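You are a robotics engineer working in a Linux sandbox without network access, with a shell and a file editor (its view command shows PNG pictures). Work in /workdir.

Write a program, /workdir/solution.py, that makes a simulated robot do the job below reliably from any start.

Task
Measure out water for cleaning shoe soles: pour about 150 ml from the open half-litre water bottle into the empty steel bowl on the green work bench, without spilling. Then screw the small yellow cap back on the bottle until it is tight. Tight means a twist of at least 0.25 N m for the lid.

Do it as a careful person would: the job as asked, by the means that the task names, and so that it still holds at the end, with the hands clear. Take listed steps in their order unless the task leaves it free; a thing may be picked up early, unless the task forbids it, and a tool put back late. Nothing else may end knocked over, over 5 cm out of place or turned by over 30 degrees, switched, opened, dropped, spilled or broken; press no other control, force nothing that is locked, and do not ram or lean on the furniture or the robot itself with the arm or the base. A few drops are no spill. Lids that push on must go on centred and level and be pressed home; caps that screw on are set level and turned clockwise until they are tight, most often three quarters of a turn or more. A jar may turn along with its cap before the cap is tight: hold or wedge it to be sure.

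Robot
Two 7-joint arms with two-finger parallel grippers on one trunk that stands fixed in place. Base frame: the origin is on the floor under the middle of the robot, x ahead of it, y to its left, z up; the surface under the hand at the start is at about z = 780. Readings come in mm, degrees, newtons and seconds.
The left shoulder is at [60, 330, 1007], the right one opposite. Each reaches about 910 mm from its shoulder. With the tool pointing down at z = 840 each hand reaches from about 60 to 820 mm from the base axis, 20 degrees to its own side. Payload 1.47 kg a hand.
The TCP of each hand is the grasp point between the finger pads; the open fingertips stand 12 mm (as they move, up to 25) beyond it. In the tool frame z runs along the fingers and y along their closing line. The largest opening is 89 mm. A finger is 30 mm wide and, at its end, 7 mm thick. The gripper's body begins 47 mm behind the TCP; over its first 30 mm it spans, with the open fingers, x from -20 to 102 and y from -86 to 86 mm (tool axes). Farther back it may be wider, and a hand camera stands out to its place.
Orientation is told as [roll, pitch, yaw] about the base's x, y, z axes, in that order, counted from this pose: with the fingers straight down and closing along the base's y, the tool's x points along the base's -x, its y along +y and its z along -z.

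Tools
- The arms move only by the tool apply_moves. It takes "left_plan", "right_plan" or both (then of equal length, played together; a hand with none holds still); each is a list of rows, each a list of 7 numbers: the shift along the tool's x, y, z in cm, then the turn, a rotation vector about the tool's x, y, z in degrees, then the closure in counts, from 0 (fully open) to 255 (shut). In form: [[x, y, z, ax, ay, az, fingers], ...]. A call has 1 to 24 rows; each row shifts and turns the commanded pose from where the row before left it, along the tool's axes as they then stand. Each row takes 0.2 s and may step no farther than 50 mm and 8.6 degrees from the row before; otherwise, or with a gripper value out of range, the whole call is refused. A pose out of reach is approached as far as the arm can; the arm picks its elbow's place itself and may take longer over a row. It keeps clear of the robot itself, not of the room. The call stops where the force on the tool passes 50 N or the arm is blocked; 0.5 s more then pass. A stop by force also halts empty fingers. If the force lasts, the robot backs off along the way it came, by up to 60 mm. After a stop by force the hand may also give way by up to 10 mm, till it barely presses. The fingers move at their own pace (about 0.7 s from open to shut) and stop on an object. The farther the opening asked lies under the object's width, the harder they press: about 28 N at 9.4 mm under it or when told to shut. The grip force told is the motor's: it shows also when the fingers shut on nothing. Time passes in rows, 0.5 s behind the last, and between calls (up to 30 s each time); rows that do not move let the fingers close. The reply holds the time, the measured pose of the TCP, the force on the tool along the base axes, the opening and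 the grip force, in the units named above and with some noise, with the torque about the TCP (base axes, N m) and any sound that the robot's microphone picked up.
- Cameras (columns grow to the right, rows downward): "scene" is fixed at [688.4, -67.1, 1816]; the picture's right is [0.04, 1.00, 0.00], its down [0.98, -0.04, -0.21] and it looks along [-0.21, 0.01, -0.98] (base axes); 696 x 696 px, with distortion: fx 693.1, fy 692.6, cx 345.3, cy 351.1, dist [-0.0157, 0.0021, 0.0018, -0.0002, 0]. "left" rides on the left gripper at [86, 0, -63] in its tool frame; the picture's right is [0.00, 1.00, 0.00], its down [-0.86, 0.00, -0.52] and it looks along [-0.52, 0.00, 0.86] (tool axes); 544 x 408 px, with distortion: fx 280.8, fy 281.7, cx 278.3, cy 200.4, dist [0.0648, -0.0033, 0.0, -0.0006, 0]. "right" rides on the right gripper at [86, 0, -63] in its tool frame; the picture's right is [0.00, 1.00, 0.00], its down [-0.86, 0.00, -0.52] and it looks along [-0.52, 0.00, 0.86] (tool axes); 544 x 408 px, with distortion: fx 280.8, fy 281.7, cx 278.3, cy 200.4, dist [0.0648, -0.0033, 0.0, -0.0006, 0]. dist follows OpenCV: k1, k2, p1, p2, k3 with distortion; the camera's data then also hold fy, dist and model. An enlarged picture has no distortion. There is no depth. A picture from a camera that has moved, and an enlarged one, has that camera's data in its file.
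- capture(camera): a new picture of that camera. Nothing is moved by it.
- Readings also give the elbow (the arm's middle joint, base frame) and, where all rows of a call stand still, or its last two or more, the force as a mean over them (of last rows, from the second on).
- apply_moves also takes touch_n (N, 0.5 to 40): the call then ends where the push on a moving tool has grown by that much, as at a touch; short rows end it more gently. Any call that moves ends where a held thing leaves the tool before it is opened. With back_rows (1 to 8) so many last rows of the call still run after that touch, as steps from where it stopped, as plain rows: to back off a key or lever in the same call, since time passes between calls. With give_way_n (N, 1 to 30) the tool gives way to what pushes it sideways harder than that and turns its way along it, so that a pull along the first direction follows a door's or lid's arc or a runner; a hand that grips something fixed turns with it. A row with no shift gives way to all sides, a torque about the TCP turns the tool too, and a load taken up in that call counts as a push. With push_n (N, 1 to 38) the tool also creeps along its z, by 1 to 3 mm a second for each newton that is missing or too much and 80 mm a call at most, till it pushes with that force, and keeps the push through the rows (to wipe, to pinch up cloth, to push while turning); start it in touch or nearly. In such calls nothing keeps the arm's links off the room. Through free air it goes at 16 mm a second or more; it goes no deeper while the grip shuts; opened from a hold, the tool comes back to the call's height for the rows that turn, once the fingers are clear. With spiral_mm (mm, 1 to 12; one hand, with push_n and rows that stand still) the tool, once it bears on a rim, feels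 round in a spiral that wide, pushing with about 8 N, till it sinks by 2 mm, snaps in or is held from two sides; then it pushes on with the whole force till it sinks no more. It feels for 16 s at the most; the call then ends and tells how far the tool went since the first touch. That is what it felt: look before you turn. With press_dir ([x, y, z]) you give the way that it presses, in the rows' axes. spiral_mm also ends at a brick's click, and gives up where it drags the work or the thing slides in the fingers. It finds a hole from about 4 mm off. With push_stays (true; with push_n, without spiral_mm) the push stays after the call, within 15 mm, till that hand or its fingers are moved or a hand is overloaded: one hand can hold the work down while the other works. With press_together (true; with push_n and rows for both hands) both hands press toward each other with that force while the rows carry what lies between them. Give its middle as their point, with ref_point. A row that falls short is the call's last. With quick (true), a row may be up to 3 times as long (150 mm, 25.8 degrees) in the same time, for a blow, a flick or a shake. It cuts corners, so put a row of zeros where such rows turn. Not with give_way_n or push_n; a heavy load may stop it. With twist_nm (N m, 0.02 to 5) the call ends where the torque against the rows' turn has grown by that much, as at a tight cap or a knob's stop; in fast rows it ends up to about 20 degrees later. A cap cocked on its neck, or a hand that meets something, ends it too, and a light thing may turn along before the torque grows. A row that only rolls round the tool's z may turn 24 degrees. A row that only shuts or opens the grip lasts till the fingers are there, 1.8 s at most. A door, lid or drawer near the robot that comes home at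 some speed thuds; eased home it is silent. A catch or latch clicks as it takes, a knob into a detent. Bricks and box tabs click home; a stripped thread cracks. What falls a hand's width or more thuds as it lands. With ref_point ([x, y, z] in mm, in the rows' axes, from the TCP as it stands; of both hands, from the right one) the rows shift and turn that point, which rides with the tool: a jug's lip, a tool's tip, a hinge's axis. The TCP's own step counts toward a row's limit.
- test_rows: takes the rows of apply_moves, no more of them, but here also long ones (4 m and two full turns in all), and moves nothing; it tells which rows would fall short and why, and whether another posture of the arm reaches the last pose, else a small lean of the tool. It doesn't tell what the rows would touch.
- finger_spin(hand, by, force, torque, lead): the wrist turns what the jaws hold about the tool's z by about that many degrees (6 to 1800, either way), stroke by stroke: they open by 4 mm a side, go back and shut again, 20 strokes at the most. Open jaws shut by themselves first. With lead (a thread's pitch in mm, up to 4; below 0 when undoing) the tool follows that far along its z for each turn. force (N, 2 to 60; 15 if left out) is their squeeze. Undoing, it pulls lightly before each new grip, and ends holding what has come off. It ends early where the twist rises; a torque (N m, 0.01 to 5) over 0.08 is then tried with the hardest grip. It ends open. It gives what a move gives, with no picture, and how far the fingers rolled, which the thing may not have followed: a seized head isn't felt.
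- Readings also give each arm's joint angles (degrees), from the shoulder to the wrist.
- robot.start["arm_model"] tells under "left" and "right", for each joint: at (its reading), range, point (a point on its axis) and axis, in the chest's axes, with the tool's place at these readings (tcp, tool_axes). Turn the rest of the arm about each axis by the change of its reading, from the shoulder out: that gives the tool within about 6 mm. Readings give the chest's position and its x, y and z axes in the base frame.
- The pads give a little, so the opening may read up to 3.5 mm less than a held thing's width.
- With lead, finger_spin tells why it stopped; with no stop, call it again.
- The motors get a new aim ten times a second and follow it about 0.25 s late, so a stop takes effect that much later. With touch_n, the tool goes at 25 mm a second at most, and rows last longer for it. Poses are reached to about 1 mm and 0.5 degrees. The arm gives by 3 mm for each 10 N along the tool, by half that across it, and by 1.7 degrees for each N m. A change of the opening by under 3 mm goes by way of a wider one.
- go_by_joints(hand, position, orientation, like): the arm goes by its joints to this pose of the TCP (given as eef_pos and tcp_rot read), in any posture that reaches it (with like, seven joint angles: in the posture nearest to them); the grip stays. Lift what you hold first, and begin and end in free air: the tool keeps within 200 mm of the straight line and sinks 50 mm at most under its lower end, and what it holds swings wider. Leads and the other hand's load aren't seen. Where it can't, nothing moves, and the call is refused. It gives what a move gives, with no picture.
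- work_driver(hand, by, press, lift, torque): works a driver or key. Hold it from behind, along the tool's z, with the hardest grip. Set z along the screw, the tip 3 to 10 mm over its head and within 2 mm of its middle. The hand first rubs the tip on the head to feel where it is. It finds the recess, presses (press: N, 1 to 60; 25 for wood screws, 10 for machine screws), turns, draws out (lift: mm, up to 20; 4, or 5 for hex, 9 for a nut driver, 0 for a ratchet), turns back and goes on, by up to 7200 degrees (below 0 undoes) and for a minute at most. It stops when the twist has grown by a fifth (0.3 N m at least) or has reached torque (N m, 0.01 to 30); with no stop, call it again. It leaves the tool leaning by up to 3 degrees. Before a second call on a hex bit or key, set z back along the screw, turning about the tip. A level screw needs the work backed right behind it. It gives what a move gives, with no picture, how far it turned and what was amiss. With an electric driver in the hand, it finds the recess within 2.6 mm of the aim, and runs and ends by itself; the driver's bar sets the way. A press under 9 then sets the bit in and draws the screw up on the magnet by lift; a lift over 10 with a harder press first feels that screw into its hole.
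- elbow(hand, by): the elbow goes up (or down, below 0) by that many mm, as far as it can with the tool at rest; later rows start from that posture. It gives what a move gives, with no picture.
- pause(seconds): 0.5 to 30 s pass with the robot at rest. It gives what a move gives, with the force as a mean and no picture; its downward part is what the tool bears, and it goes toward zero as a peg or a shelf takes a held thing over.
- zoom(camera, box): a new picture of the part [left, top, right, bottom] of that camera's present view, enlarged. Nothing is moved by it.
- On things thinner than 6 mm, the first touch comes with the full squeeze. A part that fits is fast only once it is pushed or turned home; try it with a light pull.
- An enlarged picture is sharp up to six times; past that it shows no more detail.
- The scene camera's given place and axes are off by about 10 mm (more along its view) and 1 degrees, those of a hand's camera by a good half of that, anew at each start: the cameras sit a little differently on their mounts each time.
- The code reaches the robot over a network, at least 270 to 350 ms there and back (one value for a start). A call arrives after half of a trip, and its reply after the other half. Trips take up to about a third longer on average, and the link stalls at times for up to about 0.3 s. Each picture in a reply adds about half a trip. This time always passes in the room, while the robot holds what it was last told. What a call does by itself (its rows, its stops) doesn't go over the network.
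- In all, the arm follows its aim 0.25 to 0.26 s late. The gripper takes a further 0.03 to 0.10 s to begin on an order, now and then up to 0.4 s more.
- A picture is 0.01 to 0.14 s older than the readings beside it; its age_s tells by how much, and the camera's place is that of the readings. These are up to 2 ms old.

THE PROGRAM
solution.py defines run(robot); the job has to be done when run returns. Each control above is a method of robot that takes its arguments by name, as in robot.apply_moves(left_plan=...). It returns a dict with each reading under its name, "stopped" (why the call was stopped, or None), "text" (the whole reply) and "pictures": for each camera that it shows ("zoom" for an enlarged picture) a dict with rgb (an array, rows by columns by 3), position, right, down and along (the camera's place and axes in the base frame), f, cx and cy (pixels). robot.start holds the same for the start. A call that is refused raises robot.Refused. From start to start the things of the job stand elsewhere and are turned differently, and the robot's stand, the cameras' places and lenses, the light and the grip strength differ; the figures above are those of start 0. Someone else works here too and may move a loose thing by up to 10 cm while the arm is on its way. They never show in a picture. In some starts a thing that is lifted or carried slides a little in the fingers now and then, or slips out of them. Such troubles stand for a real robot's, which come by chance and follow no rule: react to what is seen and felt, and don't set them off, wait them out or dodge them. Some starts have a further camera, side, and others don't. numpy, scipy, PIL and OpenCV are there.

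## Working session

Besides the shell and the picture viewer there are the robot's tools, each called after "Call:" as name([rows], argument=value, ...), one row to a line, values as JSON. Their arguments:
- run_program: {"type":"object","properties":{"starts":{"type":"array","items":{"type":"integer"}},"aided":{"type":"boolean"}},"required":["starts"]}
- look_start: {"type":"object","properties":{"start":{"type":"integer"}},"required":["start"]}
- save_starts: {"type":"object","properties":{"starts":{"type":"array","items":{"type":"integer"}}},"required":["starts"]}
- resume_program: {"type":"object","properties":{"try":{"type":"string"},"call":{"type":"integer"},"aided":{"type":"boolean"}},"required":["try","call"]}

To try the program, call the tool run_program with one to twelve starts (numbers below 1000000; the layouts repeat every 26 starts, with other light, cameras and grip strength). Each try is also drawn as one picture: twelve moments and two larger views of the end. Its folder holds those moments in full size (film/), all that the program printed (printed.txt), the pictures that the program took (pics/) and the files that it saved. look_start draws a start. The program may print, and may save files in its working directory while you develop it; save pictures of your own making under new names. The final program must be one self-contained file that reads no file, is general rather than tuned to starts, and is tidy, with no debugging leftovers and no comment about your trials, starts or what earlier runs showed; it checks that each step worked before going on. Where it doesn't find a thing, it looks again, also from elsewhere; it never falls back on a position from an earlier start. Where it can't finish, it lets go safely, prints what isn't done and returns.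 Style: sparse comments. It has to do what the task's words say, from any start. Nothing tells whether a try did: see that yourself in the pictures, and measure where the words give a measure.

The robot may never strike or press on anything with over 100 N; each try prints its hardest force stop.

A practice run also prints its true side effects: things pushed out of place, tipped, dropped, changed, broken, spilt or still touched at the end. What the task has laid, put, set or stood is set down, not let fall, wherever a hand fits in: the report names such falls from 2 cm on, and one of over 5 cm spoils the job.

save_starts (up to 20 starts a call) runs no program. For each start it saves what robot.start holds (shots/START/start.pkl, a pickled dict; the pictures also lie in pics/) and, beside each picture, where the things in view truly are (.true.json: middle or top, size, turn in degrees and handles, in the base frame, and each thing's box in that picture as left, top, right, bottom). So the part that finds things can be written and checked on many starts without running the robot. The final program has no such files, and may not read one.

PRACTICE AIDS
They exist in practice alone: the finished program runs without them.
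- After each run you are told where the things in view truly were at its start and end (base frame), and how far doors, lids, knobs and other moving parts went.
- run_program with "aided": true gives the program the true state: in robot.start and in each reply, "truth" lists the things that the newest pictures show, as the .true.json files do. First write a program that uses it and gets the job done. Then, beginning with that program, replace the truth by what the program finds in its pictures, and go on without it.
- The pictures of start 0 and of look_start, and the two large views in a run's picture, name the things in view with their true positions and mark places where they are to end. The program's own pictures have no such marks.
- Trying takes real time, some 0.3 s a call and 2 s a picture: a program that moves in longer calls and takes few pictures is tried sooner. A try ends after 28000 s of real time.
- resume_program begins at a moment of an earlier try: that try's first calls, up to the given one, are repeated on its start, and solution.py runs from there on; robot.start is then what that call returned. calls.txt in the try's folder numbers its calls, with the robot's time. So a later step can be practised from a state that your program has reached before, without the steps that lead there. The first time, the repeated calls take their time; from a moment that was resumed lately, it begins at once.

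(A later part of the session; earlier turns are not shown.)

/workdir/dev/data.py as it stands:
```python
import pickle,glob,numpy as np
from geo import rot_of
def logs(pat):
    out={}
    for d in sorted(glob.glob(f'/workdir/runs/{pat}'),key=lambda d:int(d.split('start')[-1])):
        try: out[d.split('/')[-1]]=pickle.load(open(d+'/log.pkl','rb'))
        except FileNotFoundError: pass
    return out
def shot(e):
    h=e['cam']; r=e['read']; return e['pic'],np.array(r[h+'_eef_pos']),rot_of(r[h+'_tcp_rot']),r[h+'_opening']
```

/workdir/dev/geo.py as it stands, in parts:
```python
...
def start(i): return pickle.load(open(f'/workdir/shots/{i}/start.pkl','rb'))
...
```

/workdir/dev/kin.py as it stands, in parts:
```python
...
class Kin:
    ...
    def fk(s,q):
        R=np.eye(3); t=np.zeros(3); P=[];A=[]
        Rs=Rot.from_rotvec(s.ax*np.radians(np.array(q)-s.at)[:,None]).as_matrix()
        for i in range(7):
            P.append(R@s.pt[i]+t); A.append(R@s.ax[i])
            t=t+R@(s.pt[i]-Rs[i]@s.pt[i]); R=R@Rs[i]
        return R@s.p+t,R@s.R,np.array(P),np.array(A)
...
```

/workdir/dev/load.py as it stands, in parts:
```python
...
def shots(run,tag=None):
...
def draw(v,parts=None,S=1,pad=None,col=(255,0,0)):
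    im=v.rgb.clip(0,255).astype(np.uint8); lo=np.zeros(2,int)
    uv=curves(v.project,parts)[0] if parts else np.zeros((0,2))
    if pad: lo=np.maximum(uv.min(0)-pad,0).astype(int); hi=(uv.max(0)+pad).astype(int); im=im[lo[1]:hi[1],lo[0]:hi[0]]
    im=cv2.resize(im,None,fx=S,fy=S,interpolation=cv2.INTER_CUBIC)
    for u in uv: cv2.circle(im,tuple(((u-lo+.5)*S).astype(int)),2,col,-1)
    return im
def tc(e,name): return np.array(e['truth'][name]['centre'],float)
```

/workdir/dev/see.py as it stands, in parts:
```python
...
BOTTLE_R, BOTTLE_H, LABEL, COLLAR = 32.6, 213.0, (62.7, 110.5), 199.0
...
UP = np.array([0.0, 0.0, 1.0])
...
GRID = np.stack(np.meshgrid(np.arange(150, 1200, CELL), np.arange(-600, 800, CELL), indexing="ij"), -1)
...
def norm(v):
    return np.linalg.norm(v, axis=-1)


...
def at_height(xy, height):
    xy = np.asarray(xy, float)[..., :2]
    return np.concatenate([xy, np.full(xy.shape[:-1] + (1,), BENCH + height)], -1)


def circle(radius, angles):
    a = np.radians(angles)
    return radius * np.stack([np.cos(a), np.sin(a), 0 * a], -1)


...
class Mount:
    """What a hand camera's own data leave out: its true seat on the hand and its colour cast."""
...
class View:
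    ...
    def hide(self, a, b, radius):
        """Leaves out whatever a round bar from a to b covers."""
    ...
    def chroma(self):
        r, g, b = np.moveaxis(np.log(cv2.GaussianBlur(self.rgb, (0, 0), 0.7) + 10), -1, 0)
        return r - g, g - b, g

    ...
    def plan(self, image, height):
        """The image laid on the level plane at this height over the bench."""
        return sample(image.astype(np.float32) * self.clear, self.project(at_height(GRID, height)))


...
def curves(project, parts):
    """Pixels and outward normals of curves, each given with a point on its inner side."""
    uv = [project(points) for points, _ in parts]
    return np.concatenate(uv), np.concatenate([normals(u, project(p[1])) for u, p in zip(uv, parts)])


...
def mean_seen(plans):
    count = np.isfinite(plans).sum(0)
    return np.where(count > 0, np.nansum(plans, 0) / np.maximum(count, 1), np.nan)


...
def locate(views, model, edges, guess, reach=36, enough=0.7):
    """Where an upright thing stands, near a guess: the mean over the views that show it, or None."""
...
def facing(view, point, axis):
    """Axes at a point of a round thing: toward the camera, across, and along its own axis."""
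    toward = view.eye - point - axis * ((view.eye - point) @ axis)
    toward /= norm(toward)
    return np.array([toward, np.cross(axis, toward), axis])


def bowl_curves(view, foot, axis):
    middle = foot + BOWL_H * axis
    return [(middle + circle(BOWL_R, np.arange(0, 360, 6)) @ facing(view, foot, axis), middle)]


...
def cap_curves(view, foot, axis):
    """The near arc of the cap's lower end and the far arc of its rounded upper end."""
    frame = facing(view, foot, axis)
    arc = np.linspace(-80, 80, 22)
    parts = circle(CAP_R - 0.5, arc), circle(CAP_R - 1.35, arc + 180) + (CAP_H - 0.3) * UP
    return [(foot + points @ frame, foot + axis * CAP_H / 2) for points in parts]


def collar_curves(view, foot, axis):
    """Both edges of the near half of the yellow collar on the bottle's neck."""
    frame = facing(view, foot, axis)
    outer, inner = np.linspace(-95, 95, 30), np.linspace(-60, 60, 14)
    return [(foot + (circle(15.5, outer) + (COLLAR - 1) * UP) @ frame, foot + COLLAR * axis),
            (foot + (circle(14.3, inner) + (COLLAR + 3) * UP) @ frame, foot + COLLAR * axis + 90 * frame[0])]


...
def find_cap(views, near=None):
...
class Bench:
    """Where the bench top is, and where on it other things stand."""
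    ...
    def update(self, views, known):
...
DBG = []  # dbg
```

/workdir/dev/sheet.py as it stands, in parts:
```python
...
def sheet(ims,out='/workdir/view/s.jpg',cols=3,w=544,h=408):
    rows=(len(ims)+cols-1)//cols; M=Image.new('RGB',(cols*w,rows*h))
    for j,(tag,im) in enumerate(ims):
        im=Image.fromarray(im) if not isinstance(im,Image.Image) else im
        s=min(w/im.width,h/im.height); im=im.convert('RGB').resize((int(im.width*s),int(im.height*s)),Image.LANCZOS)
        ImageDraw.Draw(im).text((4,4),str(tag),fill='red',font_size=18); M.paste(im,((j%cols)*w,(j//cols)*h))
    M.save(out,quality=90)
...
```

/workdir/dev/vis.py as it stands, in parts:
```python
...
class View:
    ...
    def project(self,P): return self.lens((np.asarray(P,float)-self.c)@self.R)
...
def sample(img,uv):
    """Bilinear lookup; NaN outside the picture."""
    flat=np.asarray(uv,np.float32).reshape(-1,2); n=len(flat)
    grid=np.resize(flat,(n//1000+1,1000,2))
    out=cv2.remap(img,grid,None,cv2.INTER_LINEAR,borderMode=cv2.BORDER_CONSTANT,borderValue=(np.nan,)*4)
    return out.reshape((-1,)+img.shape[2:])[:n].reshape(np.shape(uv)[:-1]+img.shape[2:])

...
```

View /workdir/runs/012_start48/film.png

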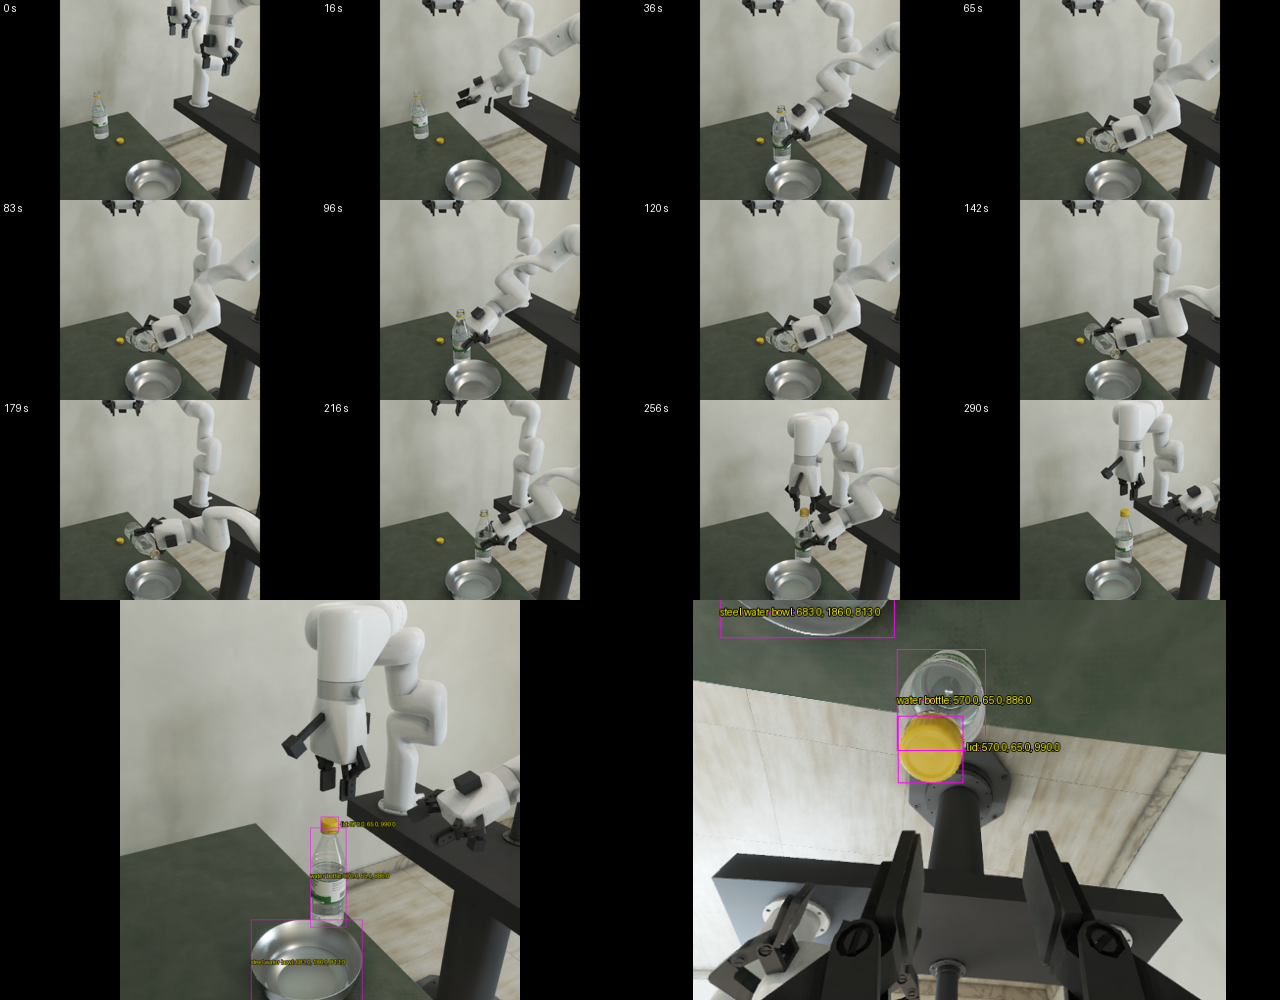

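```bash
cd /workdir && cat > /tmp/a.py <<'E'
import sys; sys.path.insert(0,'/workdir/dev')
from load import *; from sheet import sheet
ims=[]
for r,idx in (('012_start47',(1,2)),('012_start48',(1,2)),('012_start49',(1,2))):
    S=shots(r,'watch')
    for i in idx:
        e=S[i]; v=e['v']; b=LAY if 0 else None
        c=tc(e,'steel water bowl')
        ims.append((f"{r} {e['t']:.0f}",draw(v,bowl_curves(v,at_height(c,0),UP))))
sheet(ims,cols=3)
E
python3 /tmp/a.py
```

```text
(no output)
```

View /workdir/view/s.jpg

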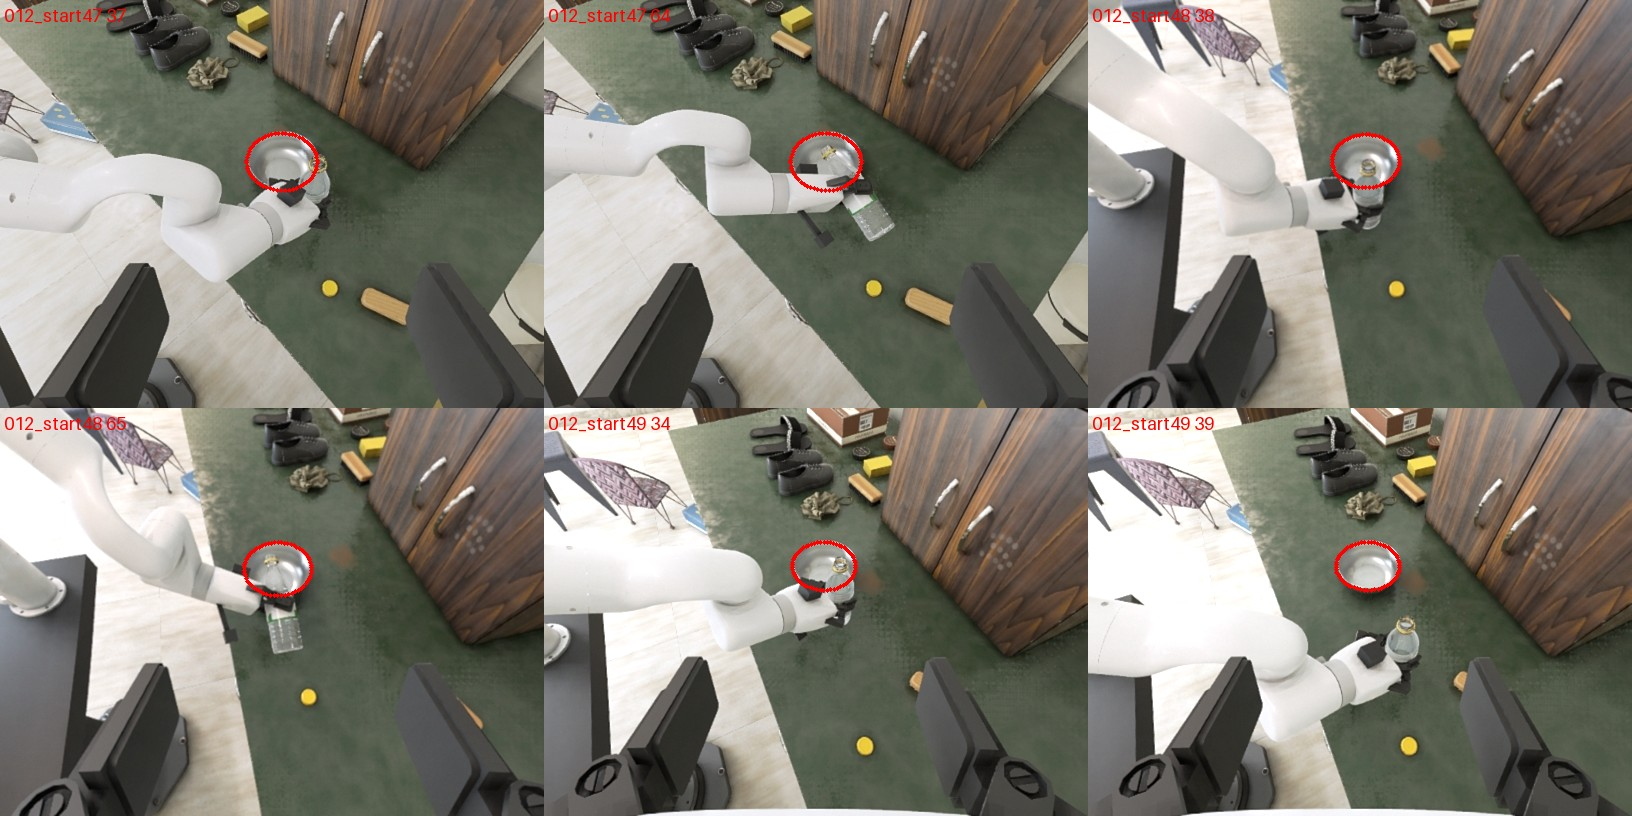

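```bash
cd /workdir && cat dev/kin.py | head -50; python3 - <<'E'
import pickle
s=pickle.load(open('/workdir/shots/0/start.pkl','rb'))
for j in s['arm_model']['left'] if isinstance(s['arm_model']['left'],list) else s['arm_model']['left'].items(): print(j)
E
head -60 runs/012_start48/calls.txt | tail -32 | cut -c1-200
```

```text
import numpy as np, sys
sys.path.insert(0,'/workdir/dev')
from base import *
from geo import start
class Kin:
    def __init__(s,m):
        s.at=np.array(m['at']); s.lim=np.array(m['range']); s.pt=np.array(m['point'])+[0,0,1007.]; s.ax=np.array(m['axis']); s.ax/=np.linalg.norm(s.ax,axis=1)[:,None]
        s.p=np.array(m['tcp'])+[0,0,1007.]; s.R=np.array(m['tool_axes']).T
    def fk(s,q):
        R=np.eye(3); t=np.zeros(3); P=[];A=[]
        Rs=Rot.from_rotvec(s.ax*np.radians(np.array(q)-s.at)[:,None]).as_matrix()
        for i in range(7):
            P.append(R@s.pt[i]+t); A.append(R@s.ax[i])
            t=t+R@(s.pt[i]-Rs[i]@s.pt[i]); R=R@Rs[i]
        return R@s.p+t,R@s.R,np.array(P),np.array(A)
if __name__=='__main__':
    m=start(1)['arm_model']
    for h,q in (('left',[-50.0,68.3,70.9,104.6,-158.3,11.7,11.3]),('left',[21.3,42.7,10.5,84.7,-145.8,11.6,-38.1]),('right',[148.2,-83.5,-70.9,72.5,-90.0,108.5,-175.6]),('left',[0,0,0,0,0,0,0]),('right',[0,0,0,0,0,0,0])):
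        k=Kin(m[h]); p,R,P,A=k.fk(q); print(h,p,np.round(rpy(R),1),'elbow',P[3],'wrist',P[4],'in tool',(P[4]-p)@R)
    def wdist(p,R,j):
        j=np.radians(j); w=p+np.c_[-76*np.cos(j),-76*np.sin(j),np.full(len(j),-247)]@R.T
        return np.linalg.norm(w-SH['left'],axis=1)
    for W in ([926,388],[860,47],[893,307],[882,200],[834,335],[707,271],[743,485],[362,180]):
        W=np.array(W+[890.]); d=W-SH['left']; az=np.degrees(np.arctan2(d[1],d[0]))
        for pitch in (25,15):
          out=[]
          for jr in ((-60,60),(-100,100),(-165,165)):
            best=(1e9,)
            for psi in range(20,111,5):
              for de in range(20,101,10):
                u=np.array([np.cos(np.radians(psi)),np.sin(np.radians(psi)),0])
                p=W-u*116-d/np.linalg.norm(d)*35
                v=max(wdist(p,rz(psi)@ry(phi)@aim(-de,pitch),np.arange(jr[0],jr[1]+1,5)).min() for phi in (65,88))
                best=min(best,(round(v),psi,de))
            out.append(best)
          print(W[:2],round(az),pitch,out)
def ik(k,p,R,q0,fix=None,it=200):
    q=np.array(q0,float); w=np.ones(7)
    if fix is not None: w[fix]=0
    for _ in range(it):
        a,A,P,X=k.fk(q); e=np.r_[(p-a)/300,Rot.from_matrix(R@A.T).as_rotvec()]
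        if np.linalg.norm(e)<1e-4: return q
        J=np.r_[np.cross(X,a-P).T/300,X.T]*w
        d=J.T@np.linalg.solve(J@J.T+1e-3*np.eye(6),e); d*=min(1,0.2/np.abs(d).max())
        q=np.clip(q+np.degrees(d),k.lim[:,0],k.lim[:,1])
('at', [35.46, -9.88, 1.42, 90.93, 0.24, 98.95, -143.12])
('range', [[-175.0, 175.0], [-116.0, 118.0], [-175.0, 175.0], [-3.0, 181.0], [-175.0, 175.0], [-95.0, 178.0], [-175.0, 175.0]])
('point', [[60.0, 330.0, 0.0], [60.0, 330.0, 0.0], [19.0, 359.2, 288.7], [60.4, 328.1, 297.7], [321.1, 132.0, 427.5], [321.1, 132.0, 427.5], [382.0, 86.4, 330.5]])
('axis', [[0.0, 0.0, -1.0], [0.5801, 0.8146, 0.0], [0.1398, -0.0996, -0.9852], [0.5997, 0.8002, 0.0042], [-0.7901, 0.593, -0.1556], [0.6003, 0.7998, 0.0001], [-0.0002, 0.0, 1.0]])
('slides', [False, False, False, False, False, False, False])
('tcp', [382.0, 86.4, 180.7])
('tool_axes', [[-1.0, 0.0001, -0.0002], [0.0001, 1.0, 0.0], [0.0002, 0.0, -1.0]])
29 64.8 s apply_moves
30 65.1 s capture
31 66.0 s capture
32 67.7 s apply_moves
33 72.1 s apply_moves
34 72.5 s test_rows
35 73.6 s apply_moves
36 73.9 s capture
37 75.6 s apply_moves
38 75.9 s capture
39 77.5 s apply_moves
40 77.9 s capture
41 83.3 s apply_moves
42 83.6 s capture
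43 84.6 s capture
44 86.1 s apply_moves
45 90.5 s apply_moves
46 90.9 s test_rows
47 92.0 s apply_moves
48 92.3 s capture
49 94.0 s apply_moves
50 94.3 s capture
51 96.0 s apply_moves
52 96.3 s capture
53 101.7 s apply_moves
54 102.1 s capture
55 103.0 s capture
56 104.5 s apply_moves
57 108.7 s apply_moves
58 109.1 s test_rows
59 110.2 s apply_moves
60 110.5 s capture
```

```bash
cd /workdir && cat > /tmp/a.py <<'E'
import sys; sys.path.insert(0,'/workdir/dev')
from load import *; from sheet import sheet
from kin import Kin
from geo import start
K=Kin(start(1)['arm_model']['left'])
ims=[]
def mask(v,le):
    q=le['q']; place,axes=le['v'].tcp,le['v'].tool
    p,R,P,A=K.fk(q)
    wrist=place+axes@(circle(-76,q[6])-247*UP)
    print(np.round(P[4]-wrist), end=' ')
    z=axes[:,2]
    for a,b,r in ((place,place-100*z,45),(place-100*z,place-270*z,48),(place-247*z,wrist,50),(wrist,P[3],60)): v.hide(a,b,r)
    pl=place+axes@le['load'][0]; ax=axes@le['load'][1]
    v.hide(pl-70*ax[:,2],pl+70*ax[:,2],BOTTLE_R+4)
for r in ('012_start47','012_start48','012_start49'):
    S=shots(r); n=0
    for i,e in enumerate(S):
        if e['tag']=='watch' and S[i-1]['tag']=='see_bottle':
            v=e['v']; mask(v,S[i-1]); c=tc(e,'steel water bowl')
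            DBG.clear(); seen=locate([v],bowl_curves,pale_edges,c[:2]+[5,-5],24,0)
            vis=np.isfinite(sample(v.clear, curves(v.project, bowl_curves(v, at_height(c,0), UP))[0])).mean()
            print(r,e['t'],DBG,round(vis,2),None if seen is None else seen-c[:2])
            n+=1
            if n<3:
                v.rgb[np.isnan(v.clear)]*=[1,.6,1]
                ims.append((f"{r} {e['t']:.0f}",draw(v,bowl_curves(v,at_height(c,0),UP),S=2,pad=90)))
sheet(ims,cols=3,w=450,h=420)
E
python3 /tmp/a.py
```

```text
[ 0. -0.  0.] 012_start47 37.4 [1.0] 0.52 [6.24 3.08]
[ 0. -1.  0.] 012_start47 63.8 [1.0] 0.62 [7.04 2.87]
[ 1. -0.  0.] 012_start47 76.0 [1.0] 0.67 [6.04 3.06]
[ 1. -0. -0.] 012_start47 114.3 [1.0] 0.7 [6.07 2.96]
[ 0. -0. -0.] 012_start47 137.8 [1.0] 0.7 [6.13 3.01]
[ 1. -0.  1.] 012_start47 143.4 [1.0] 0.63 [6.94 2.89]
[1. 0. 0.] 012_start47 155.2 [1.0] 0.72 [6.1  3.02]
[ 1. -0.  1.] 012_start47 160.8 [1.0] 0.63 [6.99 2.89]
[ 0. -1.  0.] 012_start47 172.3 [1.0] 0.72 [6.05 2.98]
[ 0. -1.  0.] 012_start47 178.0 [1.0] 0.65 [6.78 2.84]
[ 1. -0.  0.] 012_start48 38.2 [1.0] 0.73 [-4.34 -0.77]
[ 0. -0. -0.] 012_start48 64.8 [1.0] 0.67 [-4.38 -0.59]
[ 0. -1.  0.] 012_start48 77.5 [1.0] 0.75 [-4.53 -0.64]
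[ 0. -0.  0.] 012_start48 83.3 [1.0] 0.67 [-4.44 -0.54]
[ 1.  0. -0.] 012_start48 96.0 [1.0] 0.75 [-4.4  -0.66]
[ 0. -0.  0.] 012_start48 101.7 [1.0] 0.67 [-4.44 -0.63]
[ 1. -0.  0.] 012_start48 114.1 [1.0] 0.77 [-4.5 -0.6]
[-0. -1.  0.] 012_start48 119.9 [1.0] 0.68 [-4.45 -0.5 ]
[0. 0. 0.] 012_start48 142.0 [1.0] 0.68 [-4.51 -0.46]
[ 0. -0.  0.] 012_start48 160.7 [1.0] 0.68 [-4.37 -0.4 ]
[ 0. -0. -1.] 012_start49 33.8 [0.94] 0.68 [5.88 5.32]
[ 1.  0. -0.] 012_start49 39.3 [0.97] 1.0 [4.82 4.03]
[1. 1. 0.] 012_start49 48.6 [0.93] 0.58 [6.   5.37]
[0. 0. 0.] 012_start49 54.4 [0.97] 1.0 [4.86 4.21]
[0. 0. 1.] 012_start49 63.4 [0.88] 0.52 [6.01 5.39]
[0. 0. 1.] 012_start49 69.1 [0.97] 1.0 [4.94 4.07]
[ 0. -0.  0.] 012_start49 77.9 [0.88] 0.53 [6.12 5.52]
[ 1. -0.  0.] 012_start49 83.5 [0.97] 1.0 [4.81 4.13]
[ 1.  1. -0.] 012_start49 92.2 [0.92] 0.53 [6.2  5.42]
[ 0.  0. -0.] 012_start49 97.9 [0.97] 1.0 [4.83 4.1 ]
[1. 0. 0.] 012_start49 106.9 [0.92] 0.53 [6.23 5.36]
[ 1. -0.  1.] 012_start49 112.5 [0.97] 1.0 [4.85 4.06]
```

View /workdir/view/s.jpg

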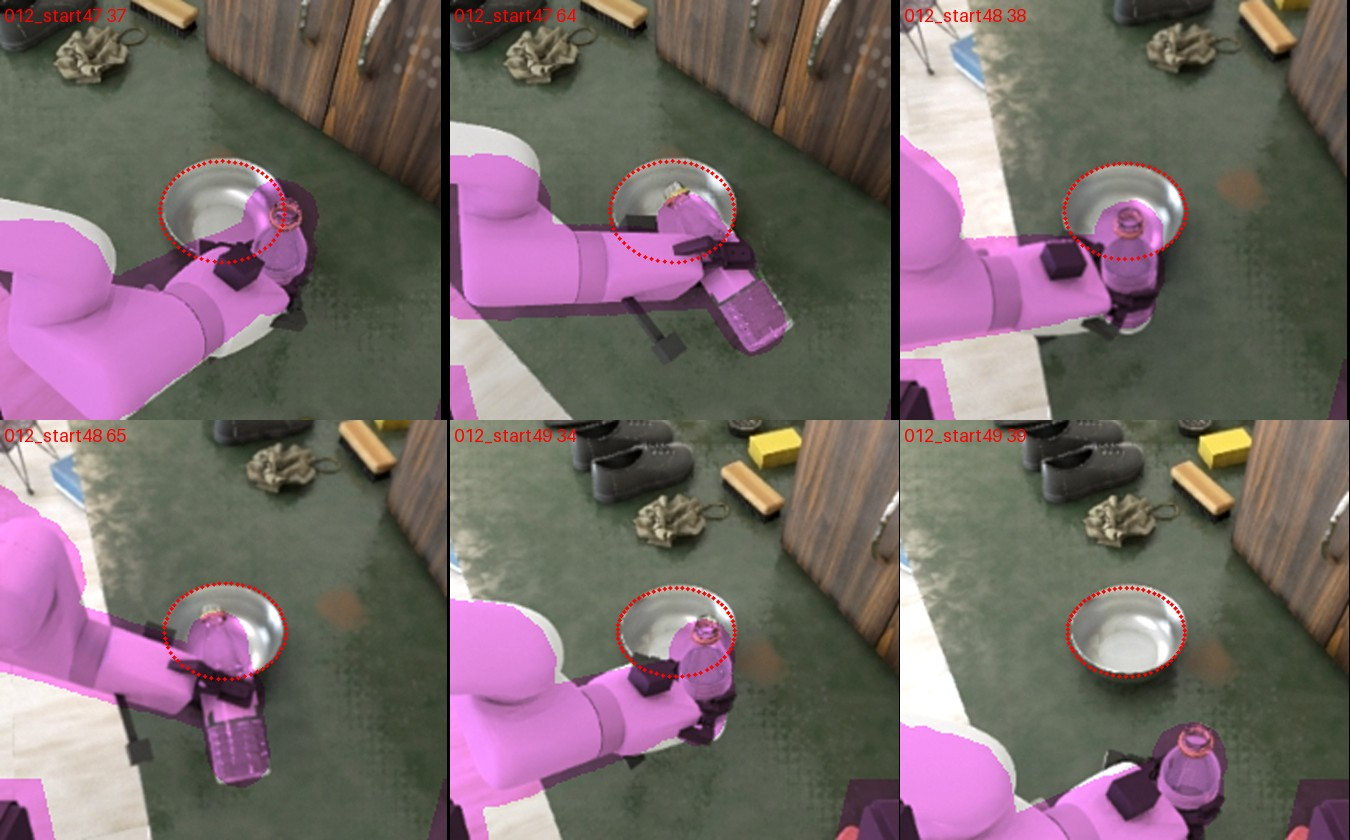

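```bash
cd /workdir && cat > dev/t_moves.py <<'E'
import sys; sys.path.insert(0,'/workdir/dev')
from load import *
def raw(d):
    out=[]
    with open(d+'/shots.pkl','rb') as f:
        while True:
            try: e=pickle.load(f); e.pop('pic'); out.append(e)
            except EOFError: return out
for d in sorted(glob.glob('/workdir/runs/'+sys.argv[1])):
    if not os.path.exists(d+'/shots.pkl'): continue
    S=raw(d); last={}; held=set(); msg=[]
    for e in S:
        if e['tag']=='see_bottle': held.add('water bottle')
        if e['tag']=='see_cap': held.add('lid')
        for n,t in e['truth'].items():
            c=np.array(t['centre'],float)
            if n in last and n not in held and norm(c-last[n])>4: msg.append(f"{n} moved {c-last[n]} by {e['t']:.0f}s ({e['tag']})")
            last[n]=c
    print(d.split('/')[-1],msg)
E
python3 dev/t_moves.py '01*'; for r in 010_start8 010_start18 011_start44; do echo $r; grep -E "see_bottle|carry|set_down|see_cap" runs/$r/dbg.txt | cut -c1-75 | head -40; done
```

```text
010_start0 []
010_start18 []
010_start8 []
011_start41 []
011_start42 []
011_start43 []
011_start44 []
011_start45 []
011_start46 []
012_start47 []
012_start48 []
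012_start49 []
010_start8
26 see_bottle True 0.5 [-3.4  0.7  9.3] [-5.5  0.6 14.2] [ 6.7 -1.9  0.6] [
30 carry [707.3 -61.8 877.1] [674.  28.] 13.0 [np.float64(1.0)]
33 see_bottle True -4.25 [ 9.6  0.3 13.4] [ 7.   0.2 19.1] [ 2.5 -0.8  0.2]
36 see_bottle True -4.5 [ 9.5  0.3 13.6] [ 7.1  0.2 19.3] [ 3.3 -0.5  0.2] 
41 set_down 0.15 [ 3.3 -0.9] 
56 see_cap True [-2.9 -0.1 30.4] [ 0. -0. -1.] [-2.7 -0.3 -3.4] [np.float64
60 carry [674.3  28.1 877.1] [ 642. -272.] 13.0 
62 see_bottle True -4.5 [ 9.6  0.3 13.6] [ 7.   0.2 19.4] [ 2.8 -0.1 -0.2] 
66 see_bottle True -4.5 [ 9.6  0.3 13.6] [ 7.1  0.2 19.3] [ 2.6 -1.1 -0.3] 
70 see_bottle True -3.75 [11.1  0.3 13.2] [ 9.4  0.2 16.9] [ 2.6 -1.   1. ]
74 set_down 0.5 [ 2.5 -1.5] 
81 see_bottle False 0.25 [ 0.4 -0.1  2.1] [ 0.5 -0.5  1.9] [-1.4  0.8  0.6]
84 see_cap True [-3.4 -0.  30.8] [ 0. -0. -1.] [-2.8  0.2 -3.7] [np.float64
86 see_cap True [-3.5 -0.1 30.9] [ 0. -0. -1.] [-3.8 -0.7 -4. ] [np.float64
91 see_cap True [-3.7 -0.1 31. ] [ 0. -0. -1.] [-2.9 -0.5 -3.7] [np.float64
94 see_cap True [-3.4 -0.1 30.8] [ 0. -0. -1.] [-2.8 -0.2 -3.6] [np.float64
96 see_cap True [-3.5 -0.1 30.8] [ 0. -0. -1.] [-3.   0.2 -3.9] [np.float64
102 see_cap True [-3.7 -0.  31.1] [ 0. -0. -1.] [-3.4 -0.4 -3.8] [np.float6
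106 see_cap True [-3.5 -0.  30.8] [ 0. -0. -1.] [-2.8 -0.5 -4.1] [np.float6
108 see_cap True [-3.5 -0.  30.8] [ 0. -0. -1.] [-2.6 -0.1 -3. ] [np.float6
113 see_cap True [-3.7 -0.1 31. ] [ 0. -0. -1.] [-3.5  0.4 -3.7] [np.float6
010_start18
32 see_bottle False 1.0 [ 0.4 -0.4  2.4] [ 0.3 -0.4  2.6] [-0.7 -0.5  0.6] 
32 carry [ 851.3 -117.5  877.1] [742. -48.] 13.0 
35 see_bottle True -3.5 [10.6  0.5 11.5] [11.2  0.5 10.2] [3.  0.3 1.6] [np
39 see_bottle True -3.5 [10.9  0.5 11.5] [11.8  0.5  9.7] [2.9 0.9 1.4] [np
43 set_down 1.35 [3.3 1.2] 
70 see_bottle True 0.5 [-2.6 -0.4  7.4] [-4.2  0.1 11.1] [ 4.6 -2.   0.5] [
72 carry [744.3 -52.9 878. ] [722.  76.] 13.0 [np.float64(1.0)]
75 see_bottle True 0.5 [-3.  -0.4  9.6] [-5.8  0.1 15.9] [ 6.8 -3.2  0.2] [
78 see_bottle True 0.5 [-2.2 -0.3  5.9] [-3.1  0.2  7.8] [ 3.3 -1.5  1.1] [
83 set_down 0.99 [ 3.4 -0.9] 
98 see_cap True [-4.8  0.5 30.9] [ 0.1 -0.  -1. ] [-2.9 -1.8 -3.2] [np.floa
103 carry [717.4  77.1 878. ] [ 670. -260.] 13.0 
104 see_bottle True 0.5 [-2.9 -0.   7.7] [-4.4  0.5 10.9] [ 5.1 -1.3  0.7] 
108 see_bottle True 0.5 [-3.6 -0.1 11.2] [-6.9  0.4 18.9] [ 9.  -4.2  0.3] 
112 see_bottle False 0.25 [-3.6 -0.1 11.2] [-6.9  0.4 18.9] [ 7.6 -5.1  0.9
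117 set_down 1.85 [ 8.4 -5.7] 
124 see_bottle False 0.25 [-0.1 -0.5  2.5] [-0.4 -0.5  3. ] [-1.  -0.7 -0.3
126 see_cap True [-5.8  0.6 31.7] [ 0.1 -0.  -1. ] [-3.3 -0.9 -4.4] [np.flo
128 see_cap True [-5.8  0.6 31.7] [ 0.1 -0.  -1. ] [-3.1 -0.9 -3.7] [np.flo
134 see_cap True [-6.1  0.6 31.9] [ 0.2 -0.  -1. ] [-3.8 -0.9 -4.2] [np.flo
011_start44
30 see_bottle True [ 0.6 -0.3  2.2] [-0.1 -0.6  3.8] [-1.3 -0.6 -0.6] 0.47 
30 carry [ 850.6 -118.6  876.9] [742. -48.] 53.0 
34 see_bottle True [21.9 -0.3 10.1] [22.5 -0.6  8.9] [-2.6 -1.2  0.9] 1.46 
39 set_down 0.98 [-2.8 -0.1] 
44 see_bottle True [ 0.5 -0.3  4.7] [ 0.1 -0.5  5.6] [-2.1 -0.3  0.4] 0.0 0
48 see_bottle True [ 0.5 -0.3  4.2] [ 0.5 -0.5  4.2] [-1.9 -0.2  0. ] 0.0 0
52 see_bottle True [ 0.5 -0.3  4.2] [ 0.5 -0.5  4.1] [-2.2 -1.   0.4] 0.0 0
58 set_down 0.28 [-2.1 -1.1] 
84 see_bottle False [-0.4  0.2  2.3] [-0.4 -0.   2.3] [-1.1  0.8  0.4] 0.0 
87 carry [743.9 -47.2 876.9] [706.  76.] 13.0 [1.0]
89 see_bottle False [-0.4  0.2  2.3] [-0.4 -0.   2.3] [-1.8  0.7  0.3] 0.0 
93 set_down 1.1 [-0.3  0.6] 
98 see_bottle False [0.9 0.5 3.8] [0.6 0.4 4.5] [-2.1  0.8  0.5] 0.0 0 [0.4
101 see_bottle True [15.7  0.4  7.5] [14.5  0.3 10.3] [-2.7  1.2 -0.1] 0.57
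106 set_down -0.14 [-2.6  1.7] 
113 see_bottle False [-0.1 -0.   2.9] [-0.4 -0.5  3.5] [-1.8  0.1 -0.6] 0.0
117 see_bottle True [16.5  0.4  6.3] [15.  -0.1  9.6] [-3.3  0.9 -1.3] 1.29
120 see_bottle True [26.1 -0.3 14.2] [35.5 -0.8 -2.4] [-4.9  0.9  0.2] 11.3
125 set_down 4.19 [-5.1  0.4] 
140 see_cap True [-2.3 -0.  27.3] [3.6 0. ] [1.  0.4 0.2] [0.91]
144 carry [709.9  73.4 881.2] [ 662. -268.] 13.0 
145 see_bottle True [26.1 -0.  17.4] [40.3 -0.5 -5.5] [-2.9  0.9 -0.4] 3.78
149 set_down 1.62 [-3.4  0.1] 
157 see_bottle True [1.1 0.4 0.3] [-0.1  0.5  2.9] [-3.1  0.9 -1.2] 1.57 0 
159 see_bottle True [1.2 0.4 0.2] [0.  0.5 2.7] [-3.6  0.7 -1.5] 0.0 2 [0.6
164 see_bottle True [1.1 0.4 0.2] [-0.   0.5  2.6] [-2.7  1.8 -1.5] 0.0 2 [
168 see_bottle True [0.9 0.3 0.3] [-0.   0.4  2.4] [-3.2  1.8 -1.6] 0.0 2 [
173 set_down -0.78 [-3.   2.4] 
179 see_bottle True [2.3 0.3 0.4] [1.3 0.2 2.5] [-2.   1.8 -0.8] 1.13 0 [0.
182 see_cap True [-3.  -0.  27.7] [ 5.2 -0. ] [0.3 0.7 0.2] [0.95]
184 see_cap True [-2.9 -0.  27.5] [ 5.1 -0. ] [-0.   0.5  0.6] [0.93]
190 see_cap True [-2.8 -0.  27.6] [ 4.2 -0. ] [ 0.3  0.1 -0. ] [0.93]
```

```bash
cd /workdir && cat > /tmp/a.py <<'E'
import sys; sys.path.insert(0,'/workdir/dev')
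from load import *; from sheet import sheet
ims=[]
for r in ('011_start41','011_start43','011_start46','012_start47','012_start48','012_start49'):
    S=shots(r); w=[e for e in S if e['tag']=='watch'][0]; s=[e for e in S if e['tag']=='survey']
    V=[]
    for e in s:
        m=Mount(); m.__dict__.update([x for x in S if x['cam']==e['cam']][-1]['mount']); V.append(View(e['pic'],m,88.7))
    V.append(w['v'])
    B=Bench(); b,bo=tc(w,'water bottle')[:2],tc(w,'steel water bowl')[:2]; cap=find_cap(V)
    B.update(V,[(b,46),(bo,100),(cap,28)])
    im=np.nan_to_num(sample(w['v'].rgb,w['v'].project(at_height(GRID,0)))).clip(0,255)
    im[B.clutter]=im[B.clutter]*.4+[150,0,0]; im[(B.margin>0)&(B.margin<5)]=[0,255,255]
    im[abs(GRID[...,0]-(cap[0]-140))<2]=[255,255,0]
    for p,rr in((b,32),(bo,86)): im[abs(norm(GRID-p)-rr)<2.5]=[0,0,255]
    ims.append((r,im.astype(np.uint8)[::-1,::-1]))
sheet(ims,cols=3,w=525,h=400)
E
python3 /tmp/a.py
```

```text
(no output)
```

View /workdir/view/s.jpg

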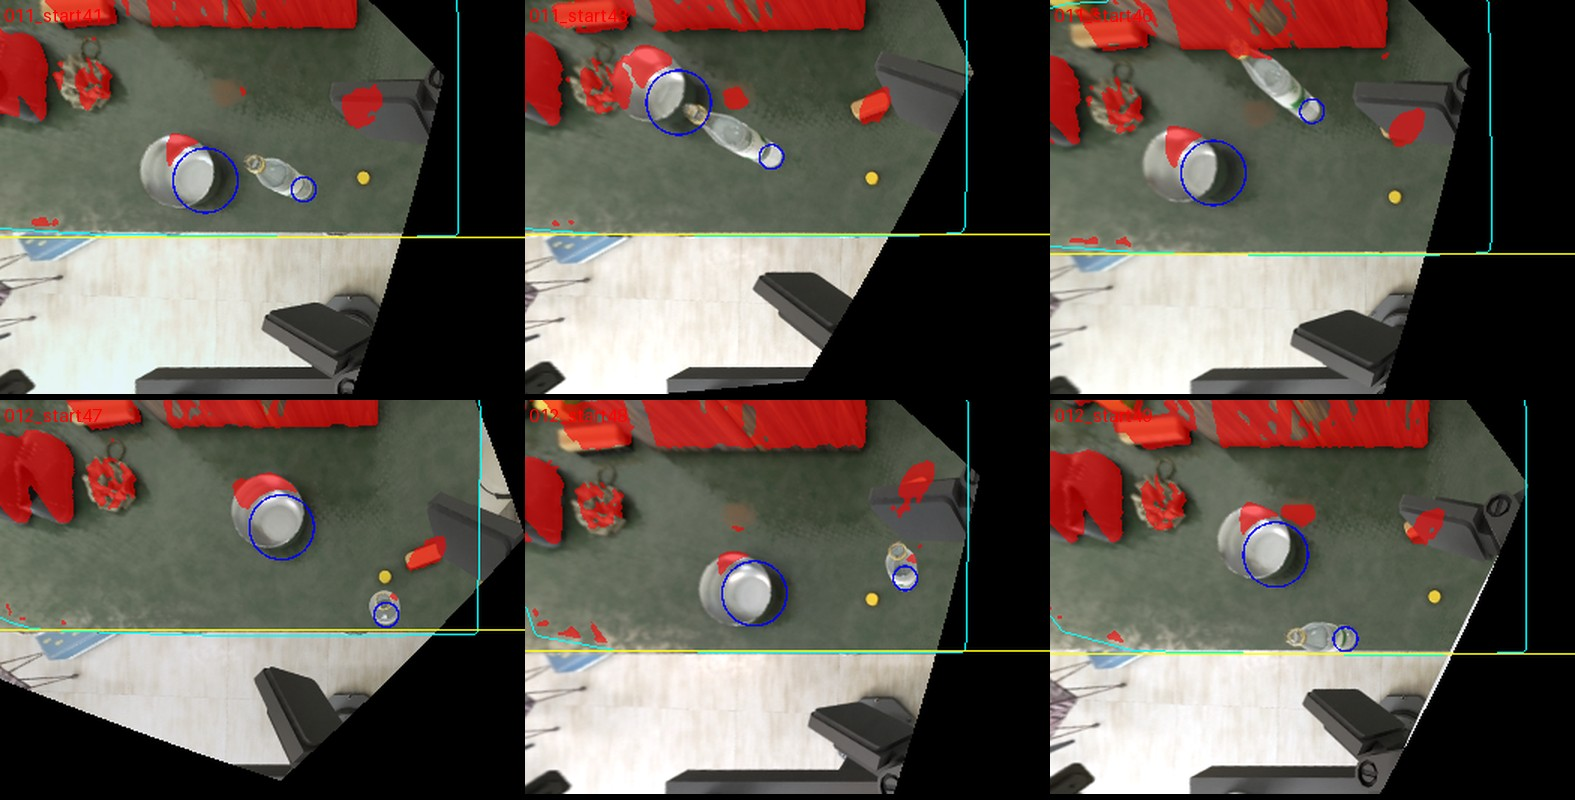

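```bash
cd /workdir
cat > /tmp/a.py <<'E'
import sys; sys.path.insert(0,'/workdir/dev')
from load import *; from sheet import sheet
import glob
for d in sorted(glob.glob('/workdir/runs/01*')):
    r=d.split('/')[-1]
    S=shots(r); w=[e for e in S if e['tag']=='watch'][0]; s=[e for e in S if e['tag']=='survey']
    V=[]
    for e in s:
        m=Mount(); m.__dict__.update([x for x in S if x['cam']==e['cam']][-1]['mount']); V.append(View(e['pic'],m,88.7))
    V.append(w['v']); cap=find_cap(V)
    # reddest cell near the expected stain
    out=[]
    warm=mean_seen([v.plan(v.chroma()[0],0) for v in V]); near=(abs(GRID[...,0]-(cap[0]+250))<60)&(abs(GRID[...,1]-150)<200)
    c=np.unravel_index(np.nanargmax(np.where(near,cv2.blur(np.nan_to_num(warm),(5,5)),-9)),near.shape)
    for v in V:
        out.append([np.nanmean(v.plan(ch,0)[c[0]-2:c[0]+3,c[1]-2:c[1]+3]) for ch in v.chroma()])
    print(r,GRID[c]-[cap[0],0],*[np.array(o) for o in out])
ims=[]
for r in ('011_start41','011_start43','011_start45','012_start48','010_start18'):
    for e in shots(r,'tighten'): ims.append((r,e['v'].rgb.clip(0,255).astype(np.uint8)))
sheet(ims[::2]+ims[1::2],cols=5,w=320,h=240)
E
python3 /tmp/a.py 2>&1 | grep -v -i warn
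```

```text
010_start0 [233.73 180.  ] [0.19 0.33 4.55] [0.17 0.25 4.61] [0.14 0.19 4.74]
010_start18 [239.3 232. ] [0.2  0.33 4.43] [0.19 0.32 4.51] [0.16 0.25 4.52]
010_start8 [228.07 180.  ] [0.19 0.31 4.45] [0.19 0.3  4.55] [0.14 0.23 4.6 ]
011_start41 [230.28 188.  ] [0.18 0.3  4.43] [0.17 0.29 4.56] [0.13 0.23 4.62]
011_start42 [225.06 180.  ] [0.18 0.32 4.4 ] [0.19 0.29 4.55] [0.15 0.23 4.55]
011_start43 [230.21 212.  ] [0.17 0.32 4.43] [0.07 0.18 4.84] [0.12 0.23 4.55]
011_start44 [221.62 240.  ] [0.19 0.3  4.46] [0.17 0.28 4.53] [0.14 0.21 4.6 ]
011_start45 [228.27  76.  ] [0.19 0.32 4.48] [0.17 0.28 4.53] [0.13 0.21 4.63]
011_start46 [222.14 228.  ] [0.19 0.33 4.41] [0.17 0.29 4.46] [0.1  0.2  4.58]
012_start47 [244.13 152.  ] [0.15 0.28 4.43] [-0.    0.04  5.21] [0.06 0.11 4.99]
012_start48 [232.63 228.  ] [0.21 0.31 4.48] [0.2  0.29 4.62] [0.17 0.23 4.64]
012_start49 [236.15 132.  ] [-0.01  0.04  5.22] [0.2  0.31 4.41] [0.13 0.21 4.52]
```

View /workdir/view/s.jpg

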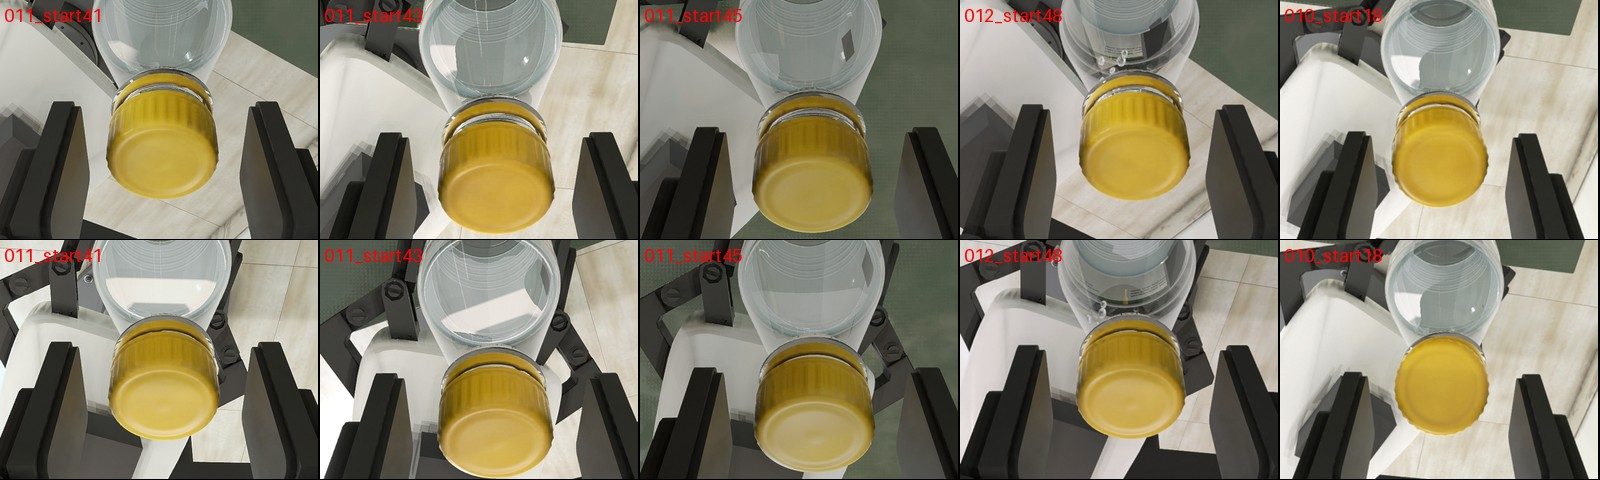

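```bash
cd /workdir && cat > /tmp/a.py <<'E'
import sys; sys.path.insert(0,'/workdir/dev')
from load import *; from sheet import sheet
def collar_rim(view,foot,axis): return collar_curves(view,foot,axis)[:1]
def crown(view,foot,axis): return cap_curves(view,foot+204*axis,axis)[1:]
ims=[]
for e in shots('01*','tighten'):
    v=e['v']; v.clear[:]=1; b=tc(e,'water bottle')[:2]+[1,-1]; DBG.clear()
    top=locate([v],crown,yellow_edges,b,6,0.5)
    out=[]
    for reach in (6,3):
        c=locate([v],collar_rim,yellow_edges,b if reach==6 or top is None else top,reach,0.5)
        if c is not None and top is not None:
            d=(top-c)@facing(v,at_height(c,0),UP)[:2,:2].T; out.append((d,c-tc(e,'water bottle')[:2]))
    print(e['run'],e['truth']['lid']['foot_top_z'],DBG,*out)
E
python3 /tmp/a.py 2>&1 | grep -v -i warn
```

```text
010_start18 [985.0, 1007.0] [0.45, 0.7, 0.7]
010_start18 [976.0, 1011.0] [0.5, 0.77, 0.77]
011_start41 [986.0, 1000.0] [0.86, 0.83, 0.87] (array([-2.85,  0.48]), array([0.75, 0.08])) (array([-2.85,  0.48]), array([0.75, 0.08]))
011_start41 [984.0, 997.0] [0.82, 0.67, 0.67] (array([0.49, 0.45]), array([ 0.64, -0.07])) (array([0.48, 0.45]), array([ 0.65, -0.07]))
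011_start42 [986.0, 1000.0] [0.86, 0.7, 0.67] (array([-3.22,  0.51]), array([ 0.6 , -1.13])) (array([-3.23,  0.51]), array([ 0.61, -1.13]))
011_start42 [983.0, 997.0] [0.59, 0.67, 0.63] (array([0.55, 0.41]), array([ 0.08, -1.18])) (array([0.55, 0.41]), array([ 0.07, -1.19]))
011_start43 [986.0, 1000.0] [0.95, 0.77, 0.77] (array([-3.45,  0.44]), array([ 0.53, -0.79])) (array([-3.45,  0.43]), array([ 0.53, -0.78]))
011_start43 [984.0, 997.0] [0.65, 0.77, 0.77] (array([0.53, 0.31]), array([ 0.2, -0.7])) (array([0.53, 0.31]), array([ 0.2 , -0.69]))
011_start44 [987.0, 1000.0] [0.91, 0.7, 0.7] (array([-2.88,  0.43]), array([-0.07, -0.5 ])) (array([-2.88,  0.43]), array([-0.07, -0.49]))
011_start44 [984.0, 997.0] [0.59, 0.67, 0.67] (array([0.53, 0.25]), array([ 0.51, -0.78])) (array([0.52, 0.26]), array([ 0.52, -0.79]))
011_start45 [986.0, 1000.0] [0.91, 0.7, 0.7] (array([-3.23,  0.51]), array([ 0.7 , -0.36])) (array([-3.23,  0.5 ]), array([ 0.7 , -0.36]))
011_start45 [984.0, 997.0] [0.59, 0.57, 0.57] (array([0.7 , 0.31]), array([0.44, 0.18])) (array([0.71, 0.34]), array([0.43, 0.15]))
012_start48 [986.0, 1000.0] [0.91, 0.8, 0.8] (array([-2.75,  0.45]), array([-0.07,  0.26])) (array([-2.75,  0.45]), array([-0.08,  0.26]))
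012_start48 [984.0, 997.0] [0.91, 0.67, 0.7] (array([0.54, 0.64]), array([-0.04, -0.66])) (array([0.54, 0.66]), array([-0.04, -0.67]))
```

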